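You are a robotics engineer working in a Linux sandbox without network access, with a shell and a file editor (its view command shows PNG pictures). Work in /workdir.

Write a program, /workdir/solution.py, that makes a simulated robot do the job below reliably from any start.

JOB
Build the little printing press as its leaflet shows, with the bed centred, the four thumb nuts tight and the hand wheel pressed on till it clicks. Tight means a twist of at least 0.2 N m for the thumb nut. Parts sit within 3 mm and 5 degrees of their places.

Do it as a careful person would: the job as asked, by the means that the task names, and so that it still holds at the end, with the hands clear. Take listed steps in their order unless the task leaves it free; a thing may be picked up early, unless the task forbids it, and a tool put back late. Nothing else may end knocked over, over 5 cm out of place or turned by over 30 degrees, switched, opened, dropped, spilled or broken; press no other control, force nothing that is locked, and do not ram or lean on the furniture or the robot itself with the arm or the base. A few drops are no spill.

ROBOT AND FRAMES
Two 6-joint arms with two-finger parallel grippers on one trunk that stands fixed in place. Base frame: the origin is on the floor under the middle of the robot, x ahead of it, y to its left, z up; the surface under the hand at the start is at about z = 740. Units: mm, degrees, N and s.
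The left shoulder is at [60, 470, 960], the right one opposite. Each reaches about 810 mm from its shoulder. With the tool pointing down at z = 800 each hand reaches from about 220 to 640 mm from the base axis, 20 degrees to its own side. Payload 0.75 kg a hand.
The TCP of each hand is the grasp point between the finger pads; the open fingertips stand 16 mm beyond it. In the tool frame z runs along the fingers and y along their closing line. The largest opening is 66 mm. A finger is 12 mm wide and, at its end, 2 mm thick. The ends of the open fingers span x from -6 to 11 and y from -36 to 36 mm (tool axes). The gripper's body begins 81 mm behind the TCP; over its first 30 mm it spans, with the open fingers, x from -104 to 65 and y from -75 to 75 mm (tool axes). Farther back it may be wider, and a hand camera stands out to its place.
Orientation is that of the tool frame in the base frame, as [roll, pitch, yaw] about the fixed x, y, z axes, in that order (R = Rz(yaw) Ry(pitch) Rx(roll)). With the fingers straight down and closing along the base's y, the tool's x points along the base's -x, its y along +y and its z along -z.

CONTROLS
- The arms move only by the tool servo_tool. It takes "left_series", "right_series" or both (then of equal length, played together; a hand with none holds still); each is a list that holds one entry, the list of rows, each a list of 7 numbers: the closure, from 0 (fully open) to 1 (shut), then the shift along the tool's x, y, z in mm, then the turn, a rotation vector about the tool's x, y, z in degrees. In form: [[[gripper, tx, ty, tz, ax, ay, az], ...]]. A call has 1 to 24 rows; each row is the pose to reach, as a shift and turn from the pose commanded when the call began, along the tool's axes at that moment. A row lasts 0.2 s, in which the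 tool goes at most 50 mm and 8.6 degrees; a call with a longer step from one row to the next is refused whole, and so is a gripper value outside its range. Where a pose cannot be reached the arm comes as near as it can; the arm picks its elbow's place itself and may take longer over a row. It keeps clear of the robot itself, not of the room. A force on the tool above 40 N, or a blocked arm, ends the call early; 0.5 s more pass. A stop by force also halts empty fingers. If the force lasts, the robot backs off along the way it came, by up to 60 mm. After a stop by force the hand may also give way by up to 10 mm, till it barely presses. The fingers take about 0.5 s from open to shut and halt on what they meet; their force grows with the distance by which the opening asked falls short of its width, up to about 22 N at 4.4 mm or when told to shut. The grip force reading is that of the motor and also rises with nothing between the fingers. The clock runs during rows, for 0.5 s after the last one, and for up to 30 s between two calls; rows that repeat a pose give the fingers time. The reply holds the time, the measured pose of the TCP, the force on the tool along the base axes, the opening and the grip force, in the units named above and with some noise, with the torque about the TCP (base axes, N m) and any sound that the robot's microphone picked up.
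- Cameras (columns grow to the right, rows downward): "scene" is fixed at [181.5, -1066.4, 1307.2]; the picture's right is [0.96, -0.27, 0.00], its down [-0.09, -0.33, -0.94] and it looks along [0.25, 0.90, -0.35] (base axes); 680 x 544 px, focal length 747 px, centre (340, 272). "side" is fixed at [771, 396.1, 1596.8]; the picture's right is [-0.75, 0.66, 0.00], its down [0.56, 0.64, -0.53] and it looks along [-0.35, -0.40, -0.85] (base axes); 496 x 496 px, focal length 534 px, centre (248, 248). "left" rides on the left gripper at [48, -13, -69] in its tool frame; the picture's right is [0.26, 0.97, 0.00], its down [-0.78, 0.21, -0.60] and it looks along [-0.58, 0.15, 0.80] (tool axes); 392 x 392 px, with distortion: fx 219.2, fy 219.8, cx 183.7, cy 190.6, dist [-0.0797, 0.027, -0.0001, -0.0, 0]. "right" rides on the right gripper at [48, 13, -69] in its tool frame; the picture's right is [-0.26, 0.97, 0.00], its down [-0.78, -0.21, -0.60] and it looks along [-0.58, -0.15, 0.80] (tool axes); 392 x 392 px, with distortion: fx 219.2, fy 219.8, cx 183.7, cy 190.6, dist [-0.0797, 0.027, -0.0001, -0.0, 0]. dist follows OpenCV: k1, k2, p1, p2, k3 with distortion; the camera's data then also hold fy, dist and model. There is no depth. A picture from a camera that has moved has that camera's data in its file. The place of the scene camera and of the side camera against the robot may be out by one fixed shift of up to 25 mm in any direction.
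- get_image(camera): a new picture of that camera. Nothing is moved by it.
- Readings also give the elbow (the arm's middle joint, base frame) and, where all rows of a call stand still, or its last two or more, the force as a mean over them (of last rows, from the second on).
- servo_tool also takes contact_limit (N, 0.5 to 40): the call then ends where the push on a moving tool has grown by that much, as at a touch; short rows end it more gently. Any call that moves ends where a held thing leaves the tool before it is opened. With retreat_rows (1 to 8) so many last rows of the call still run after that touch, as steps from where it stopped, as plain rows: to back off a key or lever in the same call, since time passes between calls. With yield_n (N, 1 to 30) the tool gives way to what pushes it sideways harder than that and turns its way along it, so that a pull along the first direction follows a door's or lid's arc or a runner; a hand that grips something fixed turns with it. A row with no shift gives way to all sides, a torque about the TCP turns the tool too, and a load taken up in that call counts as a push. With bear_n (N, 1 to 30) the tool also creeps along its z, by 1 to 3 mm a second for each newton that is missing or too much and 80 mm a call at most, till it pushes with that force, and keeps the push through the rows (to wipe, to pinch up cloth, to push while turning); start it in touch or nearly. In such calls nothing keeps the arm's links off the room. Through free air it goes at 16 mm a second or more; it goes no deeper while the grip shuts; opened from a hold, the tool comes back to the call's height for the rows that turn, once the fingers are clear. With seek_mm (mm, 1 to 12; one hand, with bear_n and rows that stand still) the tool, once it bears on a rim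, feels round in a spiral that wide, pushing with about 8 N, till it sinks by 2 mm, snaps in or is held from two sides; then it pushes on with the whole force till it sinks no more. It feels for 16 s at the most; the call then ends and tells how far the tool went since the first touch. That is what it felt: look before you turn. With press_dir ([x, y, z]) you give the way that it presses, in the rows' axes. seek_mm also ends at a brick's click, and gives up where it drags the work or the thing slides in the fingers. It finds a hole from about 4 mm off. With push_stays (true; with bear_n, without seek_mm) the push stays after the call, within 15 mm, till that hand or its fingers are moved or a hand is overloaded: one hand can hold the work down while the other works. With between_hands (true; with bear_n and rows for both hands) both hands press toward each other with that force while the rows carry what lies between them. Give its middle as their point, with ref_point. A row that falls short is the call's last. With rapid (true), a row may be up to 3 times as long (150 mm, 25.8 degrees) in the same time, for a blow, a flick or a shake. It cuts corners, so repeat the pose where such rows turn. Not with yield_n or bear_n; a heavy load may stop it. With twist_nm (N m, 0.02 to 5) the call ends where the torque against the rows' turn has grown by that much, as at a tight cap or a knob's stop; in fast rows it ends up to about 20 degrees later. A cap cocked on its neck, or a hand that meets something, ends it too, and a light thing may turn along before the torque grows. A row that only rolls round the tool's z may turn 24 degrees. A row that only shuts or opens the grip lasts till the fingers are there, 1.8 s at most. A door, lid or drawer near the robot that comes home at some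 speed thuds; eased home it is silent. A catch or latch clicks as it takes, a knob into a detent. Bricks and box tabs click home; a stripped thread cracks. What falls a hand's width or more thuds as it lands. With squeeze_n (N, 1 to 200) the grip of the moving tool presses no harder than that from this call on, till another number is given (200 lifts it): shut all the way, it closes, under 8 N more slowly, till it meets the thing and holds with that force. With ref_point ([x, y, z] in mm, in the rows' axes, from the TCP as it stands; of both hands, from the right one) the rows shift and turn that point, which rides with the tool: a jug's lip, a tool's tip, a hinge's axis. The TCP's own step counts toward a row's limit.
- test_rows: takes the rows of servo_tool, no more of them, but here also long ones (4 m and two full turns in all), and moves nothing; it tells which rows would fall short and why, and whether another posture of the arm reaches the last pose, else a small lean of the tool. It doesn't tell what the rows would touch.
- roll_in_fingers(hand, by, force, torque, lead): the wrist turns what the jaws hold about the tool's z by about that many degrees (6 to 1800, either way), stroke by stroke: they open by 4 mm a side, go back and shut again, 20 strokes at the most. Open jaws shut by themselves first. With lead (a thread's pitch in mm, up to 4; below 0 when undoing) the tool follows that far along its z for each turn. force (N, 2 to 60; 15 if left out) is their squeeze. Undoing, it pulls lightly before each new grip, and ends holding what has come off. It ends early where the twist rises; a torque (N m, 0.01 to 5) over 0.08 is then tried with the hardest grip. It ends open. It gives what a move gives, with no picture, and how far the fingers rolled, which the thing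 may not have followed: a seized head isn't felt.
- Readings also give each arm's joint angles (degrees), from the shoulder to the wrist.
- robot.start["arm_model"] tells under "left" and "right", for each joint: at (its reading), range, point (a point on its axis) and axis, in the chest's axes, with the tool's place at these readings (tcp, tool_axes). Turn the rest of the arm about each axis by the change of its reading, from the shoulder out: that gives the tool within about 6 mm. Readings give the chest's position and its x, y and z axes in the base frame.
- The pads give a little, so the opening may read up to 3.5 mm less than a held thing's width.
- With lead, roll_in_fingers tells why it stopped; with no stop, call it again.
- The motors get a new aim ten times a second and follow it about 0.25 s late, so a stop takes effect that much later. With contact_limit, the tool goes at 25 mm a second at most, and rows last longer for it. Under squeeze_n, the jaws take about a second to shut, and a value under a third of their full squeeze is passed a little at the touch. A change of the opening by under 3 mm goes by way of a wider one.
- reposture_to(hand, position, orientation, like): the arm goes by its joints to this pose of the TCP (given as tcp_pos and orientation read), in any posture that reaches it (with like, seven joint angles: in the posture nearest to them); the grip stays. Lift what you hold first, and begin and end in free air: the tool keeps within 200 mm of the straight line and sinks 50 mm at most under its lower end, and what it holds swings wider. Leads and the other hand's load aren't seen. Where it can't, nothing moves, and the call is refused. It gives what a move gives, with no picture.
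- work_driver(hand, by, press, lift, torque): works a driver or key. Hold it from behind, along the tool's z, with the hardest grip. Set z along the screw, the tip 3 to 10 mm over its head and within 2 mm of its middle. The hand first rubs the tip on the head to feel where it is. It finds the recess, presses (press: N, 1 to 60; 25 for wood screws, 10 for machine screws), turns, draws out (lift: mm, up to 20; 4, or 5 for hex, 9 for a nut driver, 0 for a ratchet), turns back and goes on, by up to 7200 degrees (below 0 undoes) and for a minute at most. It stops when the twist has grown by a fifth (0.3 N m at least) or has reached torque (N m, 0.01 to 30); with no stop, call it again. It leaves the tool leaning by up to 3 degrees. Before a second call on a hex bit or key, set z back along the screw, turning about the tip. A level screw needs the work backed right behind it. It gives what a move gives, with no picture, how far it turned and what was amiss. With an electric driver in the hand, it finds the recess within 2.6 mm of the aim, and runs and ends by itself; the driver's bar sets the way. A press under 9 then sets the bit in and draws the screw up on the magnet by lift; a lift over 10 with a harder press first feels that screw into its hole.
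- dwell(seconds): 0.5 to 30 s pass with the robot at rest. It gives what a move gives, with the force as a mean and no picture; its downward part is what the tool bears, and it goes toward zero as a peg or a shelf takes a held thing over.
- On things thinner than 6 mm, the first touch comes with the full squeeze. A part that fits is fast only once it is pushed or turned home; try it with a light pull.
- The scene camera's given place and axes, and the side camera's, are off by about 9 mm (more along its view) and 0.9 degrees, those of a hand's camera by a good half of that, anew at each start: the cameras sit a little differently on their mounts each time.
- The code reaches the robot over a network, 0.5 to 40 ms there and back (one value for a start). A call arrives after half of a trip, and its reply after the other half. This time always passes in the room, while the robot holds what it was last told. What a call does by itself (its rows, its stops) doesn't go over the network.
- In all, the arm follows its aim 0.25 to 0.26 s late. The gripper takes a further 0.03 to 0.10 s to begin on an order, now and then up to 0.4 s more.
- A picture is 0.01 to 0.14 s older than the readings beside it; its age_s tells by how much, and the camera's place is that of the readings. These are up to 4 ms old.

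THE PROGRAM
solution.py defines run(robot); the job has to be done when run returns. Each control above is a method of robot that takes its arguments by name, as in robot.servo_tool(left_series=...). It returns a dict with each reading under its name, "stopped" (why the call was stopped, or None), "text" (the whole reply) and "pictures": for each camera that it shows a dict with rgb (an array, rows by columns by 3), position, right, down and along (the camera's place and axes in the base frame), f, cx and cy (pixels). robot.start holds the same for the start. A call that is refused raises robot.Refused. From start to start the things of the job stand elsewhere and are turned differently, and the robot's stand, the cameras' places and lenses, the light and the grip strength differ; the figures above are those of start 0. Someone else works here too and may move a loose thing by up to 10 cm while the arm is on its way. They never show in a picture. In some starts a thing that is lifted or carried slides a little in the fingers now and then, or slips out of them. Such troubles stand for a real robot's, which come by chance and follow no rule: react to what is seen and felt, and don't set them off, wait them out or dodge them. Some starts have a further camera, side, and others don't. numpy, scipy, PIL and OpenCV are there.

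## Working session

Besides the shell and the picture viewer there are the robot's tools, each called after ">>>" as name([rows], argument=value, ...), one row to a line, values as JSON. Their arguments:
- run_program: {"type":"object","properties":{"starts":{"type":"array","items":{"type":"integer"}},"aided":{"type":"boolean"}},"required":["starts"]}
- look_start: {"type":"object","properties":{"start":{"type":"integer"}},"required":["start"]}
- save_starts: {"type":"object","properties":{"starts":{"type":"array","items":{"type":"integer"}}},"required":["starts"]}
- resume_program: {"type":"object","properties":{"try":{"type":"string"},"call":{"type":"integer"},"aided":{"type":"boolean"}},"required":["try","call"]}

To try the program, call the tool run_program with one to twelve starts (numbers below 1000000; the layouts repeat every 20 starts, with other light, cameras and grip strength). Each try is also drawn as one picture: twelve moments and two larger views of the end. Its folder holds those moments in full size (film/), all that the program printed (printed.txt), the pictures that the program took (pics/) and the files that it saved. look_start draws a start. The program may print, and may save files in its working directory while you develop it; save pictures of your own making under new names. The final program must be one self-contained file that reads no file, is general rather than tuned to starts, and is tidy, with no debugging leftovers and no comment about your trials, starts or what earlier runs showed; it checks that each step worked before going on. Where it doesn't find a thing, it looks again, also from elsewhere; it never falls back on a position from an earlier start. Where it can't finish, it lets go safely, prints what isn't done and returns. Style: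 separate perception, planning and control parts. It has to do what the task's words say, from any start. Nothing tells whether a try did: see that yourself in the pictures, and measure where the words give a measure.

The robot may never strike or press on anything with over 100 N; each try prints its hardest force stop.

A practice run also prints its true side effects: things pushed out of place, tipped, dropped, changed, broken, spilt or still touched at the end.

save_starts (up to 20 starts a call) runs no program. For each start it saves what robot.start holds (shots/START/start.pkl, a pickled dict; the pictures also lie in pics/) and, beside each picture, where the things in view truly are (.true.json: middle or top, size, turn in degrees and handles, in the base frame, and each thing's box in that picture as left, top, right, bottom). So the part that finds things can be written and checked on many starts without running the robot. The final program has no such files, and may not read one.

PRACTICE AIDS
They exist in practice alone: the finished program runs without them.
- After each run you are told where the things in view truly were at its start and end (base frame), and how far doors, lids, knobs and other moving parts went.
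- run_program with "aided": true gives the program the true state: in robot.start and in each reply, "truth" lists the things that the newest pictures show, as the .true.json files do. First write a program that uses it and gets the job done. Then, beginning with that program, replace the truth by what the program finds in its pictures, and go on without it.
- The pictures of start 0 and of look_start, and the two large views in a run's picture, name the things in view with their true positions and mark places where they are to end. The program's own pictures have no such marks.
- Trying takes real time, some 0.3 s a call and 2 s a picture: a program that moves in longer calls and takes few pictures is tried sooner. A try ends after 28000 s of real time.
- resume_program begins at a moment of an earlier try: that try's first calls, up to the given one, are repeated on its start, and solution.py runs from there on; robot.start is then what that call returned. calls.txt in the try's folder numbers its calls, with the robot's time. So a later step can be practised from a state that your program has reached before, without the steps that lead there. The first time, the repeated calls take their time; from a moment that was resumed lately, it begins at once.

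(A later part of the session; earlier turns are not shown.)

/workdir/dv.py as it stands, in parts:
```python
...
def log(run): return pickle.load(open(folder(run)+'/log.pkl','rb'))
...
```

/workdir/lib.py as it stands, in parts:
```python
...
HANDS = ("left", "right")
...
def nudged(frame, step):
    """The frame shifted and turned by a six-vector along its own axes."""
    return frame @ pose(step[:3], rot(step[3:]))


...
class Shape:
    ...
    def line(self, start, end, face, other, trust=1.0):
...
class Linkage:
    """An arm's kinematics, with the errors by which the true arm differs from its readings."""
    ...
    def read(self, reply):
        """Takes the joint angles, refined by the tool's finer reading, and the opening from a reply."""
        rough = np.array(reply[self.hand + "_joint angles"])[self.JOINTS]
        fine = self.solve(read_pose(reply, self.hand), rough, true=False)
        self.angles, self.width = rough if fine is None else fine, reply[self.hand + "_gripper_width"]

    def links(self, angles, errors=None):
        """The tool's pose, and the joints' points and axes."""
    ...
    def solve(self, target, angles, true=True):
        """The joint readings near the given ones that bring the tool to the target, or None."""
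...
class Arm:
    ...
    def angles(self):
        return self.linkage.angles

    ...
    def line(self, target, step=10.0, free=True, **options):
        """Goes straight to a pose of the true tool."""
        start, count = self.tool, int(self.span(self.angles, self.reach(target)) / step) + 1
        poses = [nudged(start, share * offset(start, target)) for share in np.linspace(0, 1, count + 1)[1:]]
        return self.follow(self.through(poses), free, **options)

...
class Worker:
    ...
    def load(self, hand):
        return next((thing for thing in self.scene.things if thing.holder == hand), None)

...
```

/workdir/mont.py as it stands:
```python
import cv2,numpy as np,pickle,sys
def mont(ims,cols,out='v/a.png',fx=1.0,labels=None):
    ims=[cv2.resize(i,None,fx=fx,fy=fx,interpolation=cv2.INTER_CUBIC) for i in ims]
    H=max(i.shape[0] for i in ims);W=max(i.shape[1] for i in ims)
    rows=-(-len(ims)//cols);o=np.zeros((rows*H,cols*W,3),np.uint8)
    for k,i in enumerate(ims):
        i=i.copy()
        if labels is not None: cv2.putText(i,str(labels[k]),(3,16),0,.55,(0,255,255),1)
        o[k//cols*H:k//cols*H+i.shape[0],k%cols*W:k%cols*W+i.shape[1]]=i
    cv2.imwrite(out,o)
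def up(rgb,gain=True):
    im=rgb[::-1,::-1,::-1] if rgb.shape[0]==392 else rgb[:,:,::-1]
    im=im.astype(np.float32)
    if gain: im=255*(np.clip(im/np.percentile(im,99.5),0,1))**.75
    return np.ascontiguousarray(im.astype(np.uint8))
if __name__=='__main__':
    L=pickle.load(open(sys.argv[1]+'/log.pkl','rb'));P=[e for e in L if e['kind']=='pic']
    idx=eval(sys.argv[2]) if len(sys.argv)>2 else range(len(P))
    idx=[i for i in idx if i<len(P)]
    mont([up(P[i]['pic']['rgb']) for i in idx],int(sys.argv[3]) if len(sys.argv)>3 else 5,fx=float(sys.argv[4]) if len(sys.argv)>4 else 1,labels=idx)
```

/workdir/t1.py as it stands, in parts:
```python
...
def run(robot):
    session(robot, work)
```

View /workdir/v/a.png

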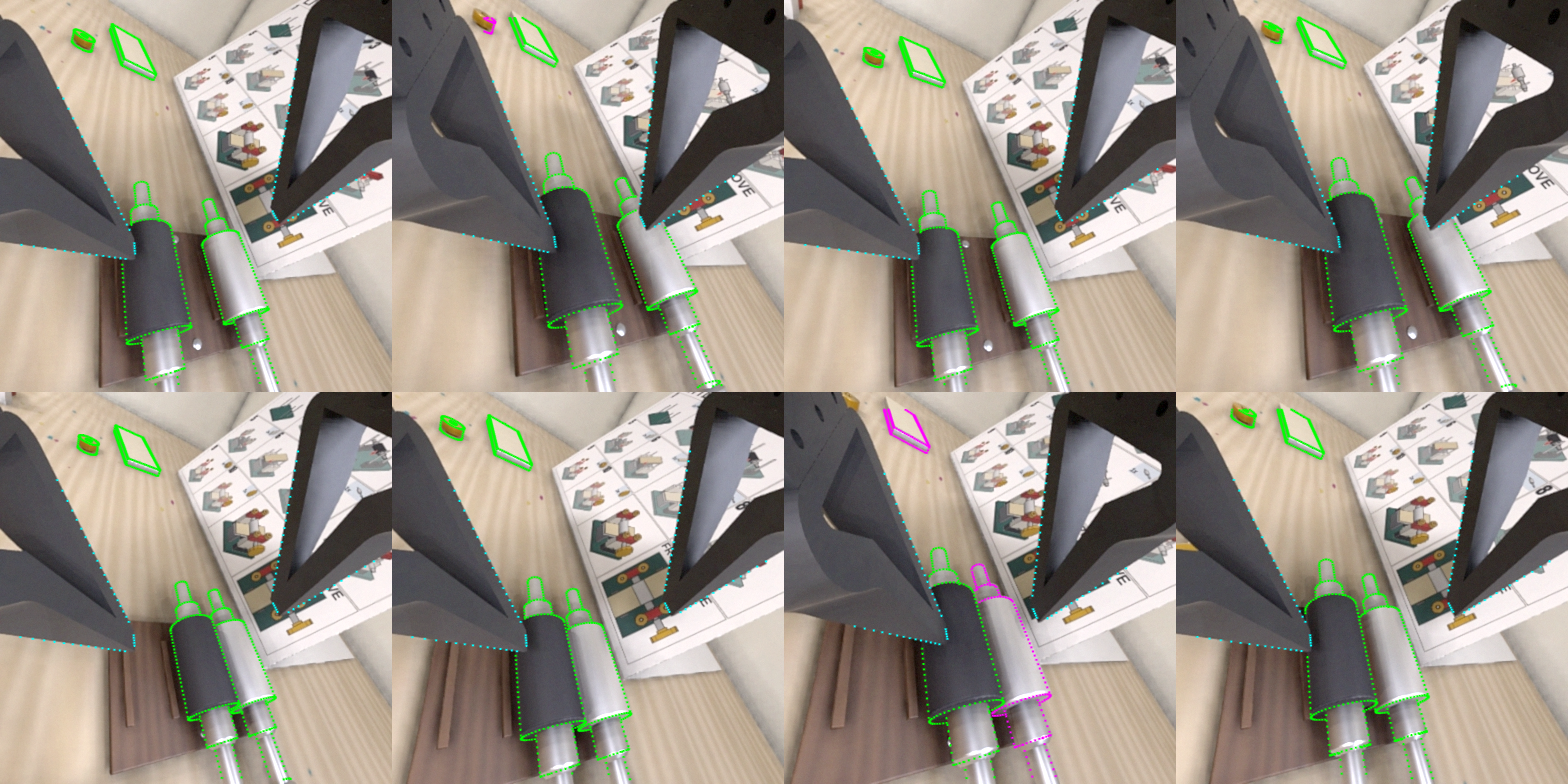

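```bash
cd /workdir && sed -n 1,112p runs/019_start43/printed.txt | cut -c1-110 | awk 'NR<4 || NR>10' | head -104
```

```text
['spacer', 'saddle', 'silver roller']
== survey call 26 clock 45.4 real 82
stud 7.9
   slide 103.5 2.5 [  1.8   2.8 107.5   0.8  -0.7  -0.3] [2.6, -5.3, 13.5]
peck saddle [0 0] [ -0.2  -0.5 110.    0.2   0.    0.1]
   slide 105.5 None [ -0.8   0.3 107.    0.1  -0.2   0. ] [-1.9, 2.0, 3.8]
   slide 102.5 1.5 [  0.5   0.4 102.2   0.4  -0.1  -0. ] [1.6, -1.4, 4.6]
   slide 85.5 1.2 [ 0.9  0.9 91.3  0.4 -0.5  0. ] [0.4, -1.1, 15.6]
   slide 86.8 1.2 [ 1.   0.7 91.3  0.4 -0.4 -0. ] [0.7, -2.5, 15.5]
   slide 86.8 1.2 [ 0.8  0.9 91.3  0.4 -0.3 -0. ] [-1.4, 0.5, 12.9]
   slide 86.8 1.2 [ 0.3  0.4 87.8  0.4 -0.4  0.4] [0.6, -2.0, 4.1]
   slide 67.8 2.1 [ 0.6  0.5 66.8  0.3 -0.3 -0.2] [-0.5, -0.1, 4.6]
   slide 46.8 1.1 [ 0.5  0.5 47.2  0.3 -0.2 -0.1] [-0.5, -1.9, 4.8]
   slide 27.2 1.5 [ 0.8  0.3 27.4  0.3 -0.2 -0.1] [-0.5, -1.5, 5.5]
   slide 7.4 1.7 [ 0.6  0.5  7.9  0.4 -0.1 -0.1] [0.4, -2.7, 9.3]
   slide 3 2.3 [ 0.8  0.7  7.6  0.3 -0.2 -0. ] [-11.7, 18.3, 14.8]
   slide 3.1 2.3 [ 0.5  0.6  7.7  0.2 -0.5  0.1] [-0.9, -2.5, 16.2]
   slide 3.2 2.3 [ 0.6  0.5  7.8  0.4 -0.6  0. ] [-1.5, 1.7, 13.4]
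   slide 3.3 2.3 [ 0.7  0.5  8.   0.5 -0.6 -0.1] [-2.7, 4.3, 14.7]
   slide 3.5 2.3 [ 0.7  0.6  7.2  0.1 -0.2 -0. ] [-0.7, 1.4, 18.1]
seated saddle [ 0.4 -0.2 -0.1 -0.2  0.2  0.1] [   95.9    51.6    67.8 23714.4]
== saddle call 168 clock 289.0 real 458
peck saddle [0 0] [ -0.   -0.3 107.9   0.   -0.3   0. ]
   slide 105.5 None [ -0.6  -0.4 107.5  -0.1   0.    0.1] [6.7, 12.2, -0.1]
   slide 103.0 2.0 [ -0.5  -0.5 101.8  -0.    0.3  -0.2] [1.8, 2.6, 4.1]
   slide 85.5 0.8 [-0.9 -0.3 86.6 -0.1  0.2 -0.2] [-0.5, 1.8, 5.5]
   slide 66.6 1.9 [-0.9  0.1 66.7 -0.2  0.   0.1] [0.9, 0.4, 4.4]
   slide 46.7 1.9 [-0.7 -0.  44.7  0.1 -0.  -0.1] [-2.8, -4.3, 3.2]
   slide 24.7 -0.0 [-1.3  0.6 26.6  0.1 -0.1  0. ] [0.7, 1.8, 4.1]
   slide 6.6 1.9 [-1.2  0.5  6.8  0.  -0.1  0. ] [-0.1, 0.9, 4.1]
   slide 2.8 2.1 [-1.3  0.5  2.6  0.  -0.1  0. ] [0.7, 0.1, 5.2]
seated saddle [-0.5  0.3 -0.  -0.1 -0.1  0. ] [   98.4    57.9    70.5 22519.8]
== saddle call 198 clock 327.9 real 530
peck black roller [0 0] [ 0.2  0.5 11.6 -0.   0.2 -0.1]
   slide 6.5 None [-2.2  0.7  9.4  0.3  0.6  0. ] [-2.8, -10.3, 4.6]
   slide 4.9 2.9 [-4.3  0.5  5.3  0.1  1.   0. ] [-4.3, -12.9, 4.8]
   slide 0.8 3.3 [-6.   1.9  3.5  0.2  1.3 -0.5] [-4.8, -16.7, 6.8]
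seated black roller [-0.  0. -0. -0.  0.  0.] None
== black roller call 219 clock 366.0 real 596
peck rest [0 0] [-0.8  0.2 10.   0.5 -0.3  0.2]
   slide 6.5 None [-0.4 -0.1  9.5 -0.2 -0.  -0. ] [-12.3, 17.4, 4.9]
   slide 5.0 3.0 [-0.5  0.1  9.3 -0.2 -0.  -0.1] [4.0, -6.5, 17.9]
peck rest [0 0] [-0.2  0.9 11.5  0.  -0.3  0.1]
   slide 6.5 None [ 0.4  2.1 10.3  0.5 -0.3  0.1] [-4.3, 5.7, 8.5]
   slide 5.8 3.5 [ 2.8  4.1 10.5  0.8 -1.  -0.1] [-10.2, 14.7, 10.1]
peck rest [1.3 0. ] [ 2.7  1.2 10.8  0.4 -0.5 -0.1]
   slide 6.5 None [ 2.9  2.4 10.3  0.3 -0.1 -0.1] [-10.5, 16.2, 3.7]
   slide 5.8 3.5 [ 3.3  2.9 10.2  0.4 -0.4 -0.1] [-3.9, 4.8, 12.8]
peck rest [0.4 1.2] [ 0.2  1.  10.1 -0.4 -0.3 -0.4]
   slide 6.5 None [ 0.4  1.   9.9  0.1  0.  -0.1] [6.2, -9.6, 11.9]
   slide 5.4 3.4 [ 0.2  1.   9.7  0.1 -0.1 -0. ] [3.8, -7.1, 16.4]
peck rest [-1.1  0.8] [-0.9  1.2 10.7  0.  -0.2 -0.2]
   slide 6.5 None [-0.4  2.9 10.5  0.5 -0.3 -0.2] [-2.7, 3.1, 6.9]
   slide 6.0 3.5 [ 1.7  4.1 10.6  0.6 -0.6 -0. ] [-11.1, 15.8, 7.9]
peck rest [-1.1 -0.8] [-1.4 -1.  10.9  0.2 -0.2  0.1]
   slide 6.5 None [-0.7 -0.8  7.7 -0.1 -0.1 -0. ] [-11.5, 16.9, 0.2]
   slide 3.2 1.2 [-1.3 -1.3  2.7  0.1 -0.1  0.2] [2.3, -2.0, 4.3]
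   slide -1.3 0.7 [-0.7 -0.9  0.4  0.1 -0.2  0. ] [-11.0, 17.8, 5.3]
   slide -3.6 2.4 [-0.4 -0.3  0.4  0.2 -0.1 -0.2] [-14.7, 22.5, 9.2]
seated rest [ 0.4  0.3  0.7 -0.1  0.1 -0.1] [  100.     74.3   100.  38211.5]
== rest call 288 clock 440.4 real 742
peck rest [0 0] [ 1.  -1.6 11.4 -0.5 -0.6  0. ]
   slide 6.5 None [ 0.2  0.1  7.2  0.2 -0.3 -0.2] [2.4, 3.8, 3.0]
   slide 2.7 0.7 [ 0.3 -0.5  4.   0.3  0.1 -0.1] [0.4, 2.6, 3.8]
   slide -0.5 2.0 [-0.3  0.5  1.4  0.2  0.2 -0.2] [0.1, -0.3, 4.6]
   slide -2.6 3.5 [-0.2  0.5  0.5  0.2  0.2 -0.2] [-5.2, -11.9, 9.0]
seated rest [-0.1  0.   0.8  0.1 -0.1 -0.1] [  100.     59.2   100.  35605.3]
== rest call 317 clock 479.6 real 813
peck spacer [0 0] [ 0.1  0.2 87.1  0.1  0.1  0. ]
   slide 81.5 None [ 0.1 -0.3 82.8 -0.1  0.1  0. ] [0.9, -2.1, 4.3]
   slide 78.3 1.3 [ 0.4 -0.1 78.4  0.  -0.   0. ] [-0.1, -1.5, 4.1]
   slide 61.5 1.4 [ 0.7  0.5 67.8  0.  -0.1 -0. ] [2.3, -4.4, 16.0]
   slide 63.3 1.4 [ 0.4 -0.5 63.7 -0.1  0.1 -0. ] [0.9, -1.5, 4.0]
   slide 43.7 1.8 [ 0.1 -0.7 44.4 -0.1  0.1  0. ] [1.9, -2.3, 4.1]
   slide 24.4 2.5 [-0.4 -0.7 23.6 -0.1  0.1 -0. ] [1.9, -2.3, 4.0]
   slide 3.6 1.7 [ 0.7  0.6 12.3  0.2 -0.1  0. ] [-0.9, -1.0, 18.1]
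   slide 7.8 1.7 [ 0.6  0.4 12.5  0.1  0.   0. ] [3.2, -2.6, 13.9]
   slide 8.0 1.7 [ 0.7  0.2 12.3 -0.   0.  -0. ] [-0.7, -0.4, 13.3]
   slide 7.8 1.7 [ 0.6  0.4 12.6  0.1 -0.1 -0. ] [1.1, -2.7, 15.5]
   slide 8.1 1.7 [ 0.7 -0.1 13.2  0.2 -0.1  0. ] [2.2, -3.5, 14.4]
   slide 8.7 1.7 [ 0.1 -0.5 12.7  0.1 -0.2 -0.1] [0.2, 1.2, 11.2]
   slide 8.2 1.7 [ 0.6  0.2 13.4  0.1  0.2 -0. ] [-2.4, 3.4, 11.5]
   slide 8.9 1.7 [ 0.6  0.4 12.8 -0.2  0.3 -0. ] [-0.7, -0.1, 12.7]
   slide 8.3 1.7 [ 0.5  0.4 13.2 -0.2  0.2 -0. ] [-0.2, -0.3, 13.2]
   slide 8.7 1.7 [ 0.4  0.3 13.1 -0.   0.  -0.2] [-1.4, 1.5, 12.6]
   slide 8.6 1.7 [ 0.2  0.3 12.8 -0.  -0.2 -0.3] [2.9, -5.6, 12.3]
TROUBLE the spacer sticks on its way in 537.4
peck spacer [0 0] [-0.7 -0.8 84.1 -0.7  0.2 -0. ]
   slide 81.5 None [ 0.2  1.1 84.6  0.  -0.4 -0. ] [10.6, -15.2, -0.7]
   slide 80.1 3.1 [ 0.1  1.5 83.7  0.3 -0.5 -0. ] [-2.5, 2.8, 8.1]
peck spacer [0 0] [ 0.1 -0.3 86.9  0.  -0.1  0.1]
   slide 81.5 None [-0.7 -1.4 79.5 -0.1  0.2  0. ] [2.1, -1.8, 4.6]
   slide 75.0 -1.0 [ 0.2 -1.  74.3 -0.1  0.1  0. ] [2.1, -2.0, 3.7]
   slide 61.5 -1.0 [ 0.1 -0.9 61.  -0.1  0.   0. ] [1.3, -1.4, 4.1]
   slide 41.0 -1.0 [-0.6 -0.7 39.6 -0.1  0.2  0. ] [0.5, -2.6, 3.7]
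   slide 19.6 -1.0 [-0.5 -1.  21.   0.1 -0.   0.1] [2.1, -2.5, 4.8]
   slide 1.0 0.4 [ 0.2 -0.3 11.9  0.5 -0.6 -0. ] [-1.5, 0.7, 22.3]
   slide 7.4 0.4 [ 0.3  0.2 12.1 -0.  -0.1  0.1] [2.6, -3.9, 15.6]
   slide 7.6 0.4 [ 0.3  0.2 12.2  0.2 -0.1  0.1] [1.9, -2.5, 16.5]
   slide 7.7 0.4 [-0.4  0.3 11.5  0.1 -0.1  0.1] [-1.2, 3.0, 13.3]
   slide 7.0 0.4 [-0.7  0.2 10.7  0.2 -0.3  0.1] [-0.4, 1.2, 11.7]
   slide 6.2 0.4 [-0.3 -0.  10.5  0.3 -0.1 -0.1] [2.8, -3.1, 15.1]
   slide 6.0 0.4 [-0.6 -0.8  4.6 -0.2 -0.1  0.3] [0.7, 2.4, 4.0]
   slide -1 -1.0 [-0.2 -0.6  0.5 -0.1 -0.   0.1] [2.0, -2.4, 7.2]
```

```bash
cd /workdir && cat > tj.py <<'E'
"""tj.py RUN hand from to: commanded minus measured joints"""
from dv import *
def joints(run,h):
    L=log(run);k=Linkage(L[0][2],h);cmd=k.angles.copy();out=[]
    for i,(n,kw,r) in enumerate(L):
        if n!='servo_tool': continue
        before=k.angles;c0=cmd;k.read(r)
        if h+'_series' in kw:
            O=k.links(cmd)[0]
            for row in kw[h+'_series'][0]:
                c=k.solve(nudged(O,np.array(row[1:])),cmd,true=False);cmd=cmd if c is None else c
            if 'commanded pose is now' in r['text'] or h+' hand out of reach' in r['text']: cmd=k.angles
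            out.append((i,before,k.angles,c0,cmd,np.array(r[h+'_force']),len(kw[h+'_series'][0]),r[h+'_gripper_width'],bool(r['stopped'])))
    return out
if __name__=='__main__':
    np.set_printoptions(precision=2,formatter={'float':lambda x:'%6.2f'%x})
    for i,q0,q,c0,c,f,n,w,s in joints(sys.argv[1],sys.argv[2]):
        if int(sys.argv[3])<=i<int(sys.argv[4]): print(i,n,'dc',c-c0,'dq',q-q0,'c-q',c-q,f.round(0).astype(int))
E
python3 tj.py 019_start43 right 203 219; python3 tj.py 019_start43 left 232 256
```

```text
204 5 dc [ -0.04   2.38   0.42  -1.53  -2.59   1.82] dq [ -0.01   2.35   0.59  -1.60  -2.87   1.55] c-q [ -0.21   0.11   1.05  -0.86  -0.82   0.62] [-1  0  7]
205 1 dc [  0.00   0.00   0.00   0.00   0.00   0.00] dq [  0.26  -0.05   0.37  -0.50   0.20   0.58] c-q [ -0.47   0.16   0.68  -0.37  -1.02   0.04] [-1  2 10]
206 4 dc [ -0.00  -4.91  -0.67   1.97   3.97  -1.91] dq [ -0.40  -2.43  -0.26   2.04   3.29  -2.31] c-q [ -0.07  -2.32   0.28  -0.44  -0.34   0.44] [ 4  2 -9]
208 16 dc [ 41.13 -14.03  10.61 -21.87  27.21  48.77] dq [ 40.85 -14.48  10.58 -22.19  26.63  48.91] c-q [  0.21  -1.87   0.31  -0.12   0.24   0.30] [ 5 19 -6]
210 10 dc [ -0.46  10.17   4.82  -4.74 -11.49  11.53] dq [ -0.31   8.67   4.39  -4.81 -10.56  11.27] c-q [  0.05  -0.37   0.73  -0.05  -0.69   0.56] [-2 -6  3]
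212 2 dc [  0.55   0.37   0.24   0.00  -0.61   0.87] dq [  0.23   0.06   0.40  -0.06  -0.79   0.93] c-q [  0.37  -0.07   0.57   0.01  -0.51   0.50] [ 0 -2  3]
213 1 dc [  0.00   0.37   0.00  -0.00  -0.37   0.15] dq [  0.02   0.44   0.02  -0.19  -0.27   0.42] c-q [  0.35  -0.13   0.55   0.20  -0.61   0.23] [-1  0  3]
214 2 dc [  0.07   0.69  -1.07  -0.49  -0.13   0.34] dq [  0.07   0.53  -0.42  -0.50  -0.23   0.58] c-q [  0.34   0.02  -0.09   0.22  -0.50  -0.00] [ -3 -10   5]
215 2 dc [ -0.35   0.73  -0.48   0.26  -0.18   0.03] dq [ -0.02   0.62  -0.45  -0.01  -0.47   0.38] c-q [  0.01   0.13  -0.13   0.48  -0.21  -0.36] [ -4 -13   5]
216 2 dc [  0.00   0.82  -0.68  -0.07   0.39   0.14] dq [ -0.09   0.65  -0.87  -0.00   0.25   0.35] c-q [  0.10   0.31   0.06   0.42  -0.07  -0.58] [ -5 -17   7]
217 1 dc [  0.00   0.00   0.00   0.00   0.00   0.00] dq [  0.00   0.15  -0.03  -0.02  -0.07  -0.47] c-q [  0.10   0.16   0.09   0.44   0.00  -0.11] [-2 -2  4]
218 4 dc [ -0.00  -6.22  -0.19   1.74   2.67  -3.56] dq [  0.03  -4.55   0.47   1.32   2.18  -3.19] c-q [  0.07  -1.51  -0.58   0.87   0.50  -0.48] [ 1  5 -8]
232 11 dc [  0.13   4.60  13.10  -0.02 -17.40  -0.38] dq [  0.20   4.63  11.96  -0.31 -16.65   0.32] c-q [  0.02   0.21   0.65   0.20  -0.66  -0.25] [ 1 -2  4]
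234 3 dc [ -0.33  -0.42   0.57   0.48  -0.85  -0.47] dq [ -0.11   0.05   0.50   0.43  -0.86  -0.40] c-q [ -0.21  -0.26   0.71   0.25  -0.65  -0.32] [ 3 -4  2]
235 1 dc [  0.00   0.00   1.21   0.45  -1.31  -0.23] dq [ -0.03  -0.02   1.16   0.43  -1.44  -0.12] c-q [ -0.17  -0.24   0.77   0.28  -0.52  -0.43] [ 4 -6  2]
236 1 dc [  0.00  -0.00   0.00   0.15   0.63  -0.19] dq [  0.03  -0.01   0.39   0.09  -0.04  -0.40] c-q [ -0.20  -0.23   0.37   0.34   0.15  -0.22] [ 3 -4  0]
237 1 dc [  0.00  -0.00   0.00   0.00  -0.85   0.69] dq [  0.00   0.05   0.01   0.29  -0.20   0.01] c-q [ -0.20  -0.28   0.37   0.05  -0.50   0.46] [ 1 -1  1]
238 1 dc [ -0.00  -0.28  -0.00  -0.81   0.00   0.18] dq [  0.08  -0.05   0.06  -0.61  -0.13   0.57] c-q [ -0.28  -0.51   0.30  -0.15  -0.37   0.07] [ 4 -8  1]
239 1 dc [  0.00   1.85  -1.74   0.74   1.17  -0.57] dq [ -0.08   0.72  -1.31   0.33   1.29  -0.41] c-q [ -0.20   0.63  -0.12   0.26  -0.49  -0.10] [-12  17   5]
240 2 dc [  0.32   0.32   1.29  -0.63  -1.07   0.39] dq [ -0.02   0.04  -0.05   0.00  -0.00  -0.12] c-q [  0.14   0.91   1.22  -0.37  -1.56   0.42] [ 4 -6 18]
241 3 dc [  0.01  -2.42  -2.00   0.01   3.00  -0.00] dq [  0.19  -0.14  -0.03  -0.33   1.10   0.48] c-q [ -0.04  -1.38  -0.76  -0.03   0.33  -0.06] [ 2 -4 -7]
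243 3 dc [ -0.30   0.58   1.48   0.66  -1.53  -0.43] dq [ -0.08  -0.23   0.63   0.19  -1.05  -0.22] c-q [ -0.26  -0.56   0.09   0.44  -0.15  -0.28] [ 10 -14  -1]
244 1 dc [ -0.00  -0.14  -0.00  -0.00  -0.58   0.00] dq [ -0.04   0.04  -0.08   0.14  -0.25  -0.08] c-q [ -0.22  -0.74   0.18   0.30  -0.49  -0.20] [ 1 -2 -3]
245 1 dc [  0.00  -0.12   0.00  -0.00  -0.14   0.00] dq [ -0.01  -0.05   0.08  -0.00  -0.17  -0.11] c-q [ -0.21  -0.81   0.10   0.30  -0.46  -0.09] [-3  3 -3]
246 1 dc [ -0.00  -0.00  -0.00   0.00  -0.21   0.34] dq [ -0.00   0.02  -0.09  -0.00   0.07   0.30] c-q [ -0.21  -0.83   0.19   0.31  -0.74  -0.04] [-6  7 -2]
247 1 dc [  0.00  -0.00  -0.00  -0.00  -0.06  -0.47] dq [ -0.11   0.02  -0.28   0.07   0.04  -0.24] c-q [ -0.09  -0.85   0.46   0.23  -0.84  -0.28] [-5  7 -1]
248 2 dc [  0.29   1.62  -0.16  -0.62  -0.20   0.40] dq [  0.09   0.07   0.11  -0.39  -0.52   0.22] c-q [  0.10   0.69   0.19   0.01  -0.53  -0.10] [-4  6  8]
249 3 dc [  0.00   0.57  -1.01   0.64  -0.28  -0.36] dq [ -0.09   0.08  -0.20   0.28  -0.61  -0.36] c-q [  0.20   1.18  -0.62   0.37  -0.19  -0.10] [-10  15  10]
250 3 dc [  0.00  -2.85  -0.44  -0.62   2.69   0.35] dq [  0.10  -0.12  -0.44  -0.09   2.12   0.09] c-q [  0.09  -1.55  -0.62  -0.16   0.37   0.16] [ 3 -5 -8]
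252 2 dc [  0.01   0.61   1.16   0.87  -1.77  -0.08] dq [  0.06  -0.03  -0.11   0.43  -0.29   0.14] c-q [  0.05  -0.91   0.65   0.28  -1.10  -0.05] [ 4 -4 -1]
253 1 dc [  0.00   0.00   0.56  -0.71  -0.65   0.00] dq [ -0.03  -0.00   0.76  -0.32  -1.31  -0.11] c-q [  0.07  -0.91   0.46  -0.11  -0.44   0.05] [ 10 -13  -2]
254 1 dc [  0.00  -0.00   0.00   0.69   0.48  -0.00] dq [ -0.01  -0.10   0.27   0.31   0.25   0.09] c-q [  0.08  -0.81   0.19   0.27  -0.20  -0.04] [-3  4 -2]
255 1 dc [ -0.00   0.00  -0.00   0.00  -0.50  -0.37] dq [  0.01  -0.00  -0.01   0.00   0.01  -0.19] c-q [  0.07  -0.80   0.20   0.27  -0.71  -0.22] [-3  5 -1]
```

```bash
cd /workdir && cat > fj.py <<'E'
from dv import *
import os
def moves(run,h):
    L=pickle.load(open(run+'/log.pkl','rb'));k=Linkage(L[0][2],h);cmd=k.angles.copy();out=[];runl=np.zeros(6)
    for i,(n,kw,r) in enumerate(L):
        if n!='servo_tool': continue
        before=k.angles;c0=cmd;k.read(r)
        if h+'_series' in kw:
            O=k.links(cmd)[0];loc=np.zeros(6);C=[cmd]
            for row in kw[h+'_series'][0]:
                c=k.solve(nudged(O,np.array(row[1:])),cmd,true=False);c=cmd if c is None else c
                d=c-cmd;d[np.abs(d)<0.012]=0;loc=np.where(d*loc<0,d,loc+d);cmd=c;C.append(c)
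            bad='commanded pose is now' in r['text'] or h+' hand out of reach' in r['text']
            if bad: cmd=k.angles
            T,P,A=k.links(k.angles)
            lev=lambda p,j:np.cross(p-P[j],-Z)@A[j]
            out.append(dict(i=i,q0=before,q=k.angles,c0=c0,c=cmd,run=loc,bad=bad,n=len(C)-1,held=r[h+'_gripper_force']>10 and r[h+'_gripper_width']>15,z=T[2,3],fz=r[h+'_force'][2],
              tcp=[lev(T[:3,3],j) for j in range(6)],wr=[lev(P[4],j) for j in range(6)],el=[lev(P[2],j) for j in range(6)],last=C[-1]-C[-2],t=r['clock']))
    return out
if __name__=='__main__':
    D={(run[5:],h):moves(run,h) for run in sorted(glob.glob('runs/01[89]*')+glob.glob('runs/012*')) if isinstance(pickle.load(open(run+'/log.pkl','rb'))[0],tuple) for h in HANDS}
    pickle.dump(D,open('moves.pkl','wb'));print(len(D),sum(map(len,D.values())))
E
python3 fj.py; cat > fj2.py <<'E'
import pickle,numpy as np,matplotlib;matplotlib.use('Agg')
E
python3 - <<'E'
import pickle,numpy as np
np.set_printoptions(suppress=True,linewidth=200,precision=2)
D=pickle.load(open('/workdir/moves.pkl','rb'))
band=np.array([.44,1.65,.84,.5,.3,.36])
for j in range(6):
    R=[];allr=[];co=[]
    for key,M in D.items():
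        m=[x for x in M if not x['bad'] and abs(x['run'][j])>band[j]*1.2+.3 and (x['q']-x['q0'])[j]*np.sign(x['run'][j])>.25 and not x['held']]
        if len(m)<25: continue
        s=np.array([np.sign(x['run'][j]) for x in m]);y=np.array([(x['c']-x['q'])[j] for x in m]);g=np.array([(x['tcp'][j]+x['wr'][j])/2/300 if j<3 else x['tcp'][j]/200 for x in m]);v=np.array([x['last'][j] for x in m])
        rs=[]
        for A in (np.c_[s*0+1,s],np.c_[s*0+1,s,g],np.c_[s*0+1,s,g,s*abs(g)],np.c_[s*0+1,s,g,s*abs(g),v.clip(-2,2)]):
            w=np.ones(len(y))
            for _ in range(5): b=np.linalg.lstsq(A*w[:,None],y*w,rcond=1e-4)[0];r=y-A@b;w=1/np.sqrt(1+(r/.2)**2)
            rs.append(1.48*np.median(abs(r)))
            if A.shape[1]==2: b2=b
        R.append(rs);co.append(np.r_[b2,b])
    print('joint',j,len(R),'resid',np.mean(R,0),'coef mean',np.mean(co,0),'sd',np.std(co,0))
E
```

```text
38 1922
joint 0 10 resid [0.17 0.17 0.17 0.17] coef mean [ 0.05  0.13  0.06  0.15  0.    0.   -0.02] sd [0.05 0.04 0.05 0.07 0.   0.   0.18]
joint 1 13 resid [0.42 0.28 0.23 0.22] coef mean [-0.17  0.41  0.94  0.08 -0.95  0.43  0.06] sd [0.22 0.15 0.33 0.51 0.21 0.32 0.14]
joint 2 13 resid [0.4  0.39 0.32 0.3 ] coef mean [ 0.03  0.29 -0.12  1.75  0.16 -1.52 -0.03] sd [0.24 0.16 0.78 1.3  0.84 1.49 0.16]
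joint 3 13 resid [0.28 0.26 0.24 0.22] coef mean [-0.32  0.21 -0.3   0.11 -0.59  0.75  0.02] sd [0.2  0.06 0.18 0.09 1.05 1.69 0.27]
joint 4 16 resid [0.41 0.36 0.36 0.33] coef mean [ 0.02  0.17 -0.   -0.04  0.14  0.45  0.24] sd [0.15 0.11 0.16 0.2  0.99 1.44 0.21]
joint 5 12 resid [0.34 0.34 0.34 0.3 ] coef mean [  0.08   0.19   0.08   0.09 -82.91  29.1    0.18] sd [  0.21   0.07   0.22   0.09 453.82 132.79   0.21]
```

```bash
cd /workdir && cat > fj2.py <<'E'
import pickle,numpy as np,cv2
D=pickle.load(open('/workdir/moves.pkl','rb'))
band=np.array([.44,1.65,.84,.5,.3,.36])
im=np.full((6*170,1560,3),255,np.uint8)
for col,key in enumerate([('019_start43','left'),('019_start50','right')]):
  M=D[key][:260]
  for j in range(6):
    y0=j*170+85
    for v in (-1,0,1): cv2.line(im,(col*780,y0-v*50),(col*780+770,y0-v*50),(200,200,200) if v else (0,0,0))
    for i,x in enumerate(M):
        d=(x['q']-x['q0'])[j];s=np.sign(x['run'][j]);mv=d*s>.2
        c=(0,0,255) if mv and s>0 else (255,0,0) if mv else (190,190,190)
        cv2.circle(im,(col*780+i*3,int(y0-50*np.clip((x['c']-x['q'])[j],-1.7,1.7))),3 if abs(d)>2 and mv else 2 if mv else 1,c,-1 if not x['held'] else 1)
cv2.imwrite('v/a.png',im)
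E
python3 fj2.py
```

```text
(no output)
```

View /workdir/v/a.png

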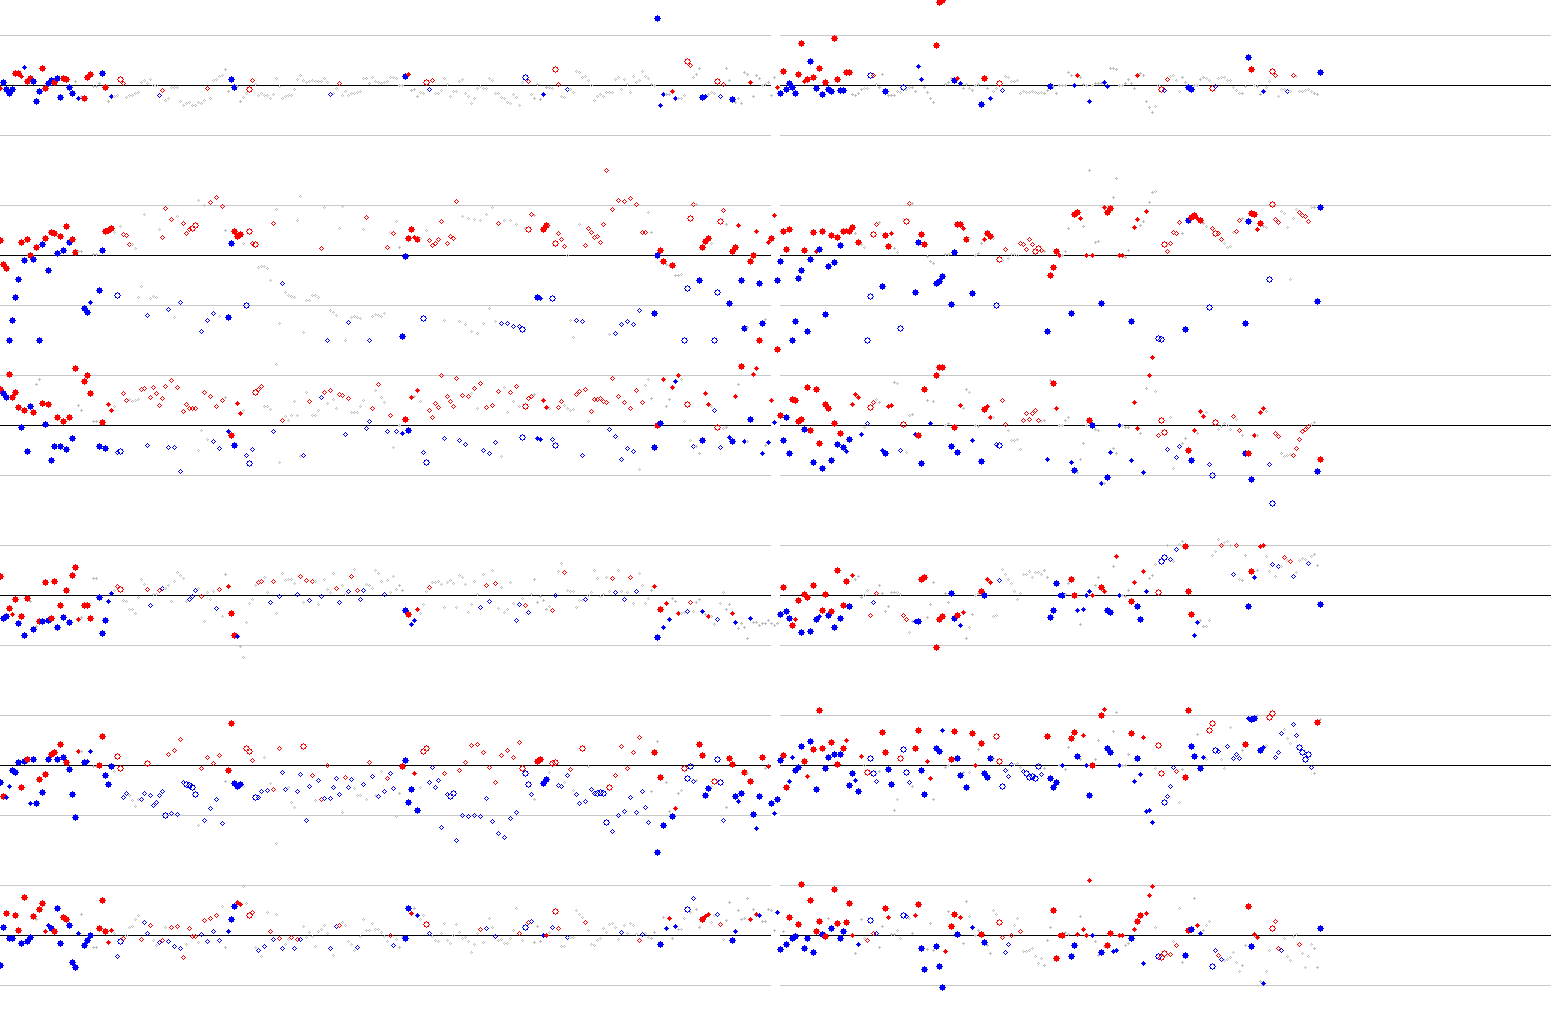

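```bash
cd /workdir && cat > fj3.py <<'E'
import pickle,numpy as np
from scipy.optimize import minimize
np.set_printoptions(suppress=True,linewidth=200,precision=2)
D=pickle.load(open('/workdir/moves.pkl','rb'))
D={k:v for k,v in D.items() if len(v)>30}
def series(M,j):
    out=[];dist=0;ph=False
    for x in M:
        dist+=np.linalg.norm(x['q']-x['q0']);s=np.sign(x['run'][j])
        ok=not x['bad'] and (x['q']-x['q0'])[j]*s>.15 and x['fz']<7.5
        if ok: out.append((s,(x['c']-x['q'])[j],dist,float(x['held']),(x['tcp'][j]+x['wr'][j])/2/300-1.2 if j<3 else x['tcp'][j]/200,np.linalg.norm(x['q']-x['q0'])<8));dist=0
    return out
def run(p,j,S,show=False):
    c0,h0,sc,sh,q0,q1,r,ld,g1,g2=p;E=[];nll=0
    for ser in S:
        x=np.array([c0,h0]);P=np.diag([sc**2,sh**2])
        for s,y,d,held,g,small in ser:
            P[0,0]+=q0**2+q1**2*min(d,60)/60;H=np.array([1,s]);e=y-H@x-ld*held-g1*g-g2*s*g;V=H@P@H+r*r
            nll+=.5*np.log(V)+2.5*np.log(1+e*e/V/4);K=P@H/V/(1+e*e/V/4)*1.25;x=x+K*e;P=P-np.outer(K,H@P)*.8
            if small:E.append(e)
    return (1.48*np.median(np.abs(E)),np.std(E),len(E)) if show else nll
for j in range(6):
    S=[series(M,j) for M in D.values()]
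    r=minimize(run,[0,[.2,.7,.4,.2,.2,.2][j],.2,.1,.05,.1,.15,0,0,0],(j,S),method='BFGS',options=dict(maxiter=18))
    print(j,r.x,np.round(run(r.x,j,S,True),2))
E
time python3 fj3.py
```

```text
0 [ 0.02  0.17  0.   -0.02  0.    0.04  0.15 -0.   -0.02  0.04] [  0.1    0.12 146.  ]
1 [-0.2   0.67 -0.01 -0.02 -0.    0.11  0.16 -0.06 -0.98  0.33] [  0.17   0.19 471.  ]
2 [ 0.04  0.27 -0.    0.05  0.    0.33  0.18  0.01 -0.39 -0.26] [  0.25   0.29 495.  ]
3 [-0.13  0.14 -0.   -0.02  0.    0.26  0.13  0.23 -0.72 -0.05] [  0.2    0.27 352.  ]
4 [-0.11  0.19  0.   -0.03  0.    0.23  0.2  -0.05 -0.12  0.45] [  0.26   0.28 627.  ]
5 [-0.04  0.12  0.    0.01 -0.    0.21  0.17 -0.09 -0.08  0.16] [  0.18   0.25 376.  ]
real	1m0.884s
user	1m0.496s
sys	0m0.067s
```

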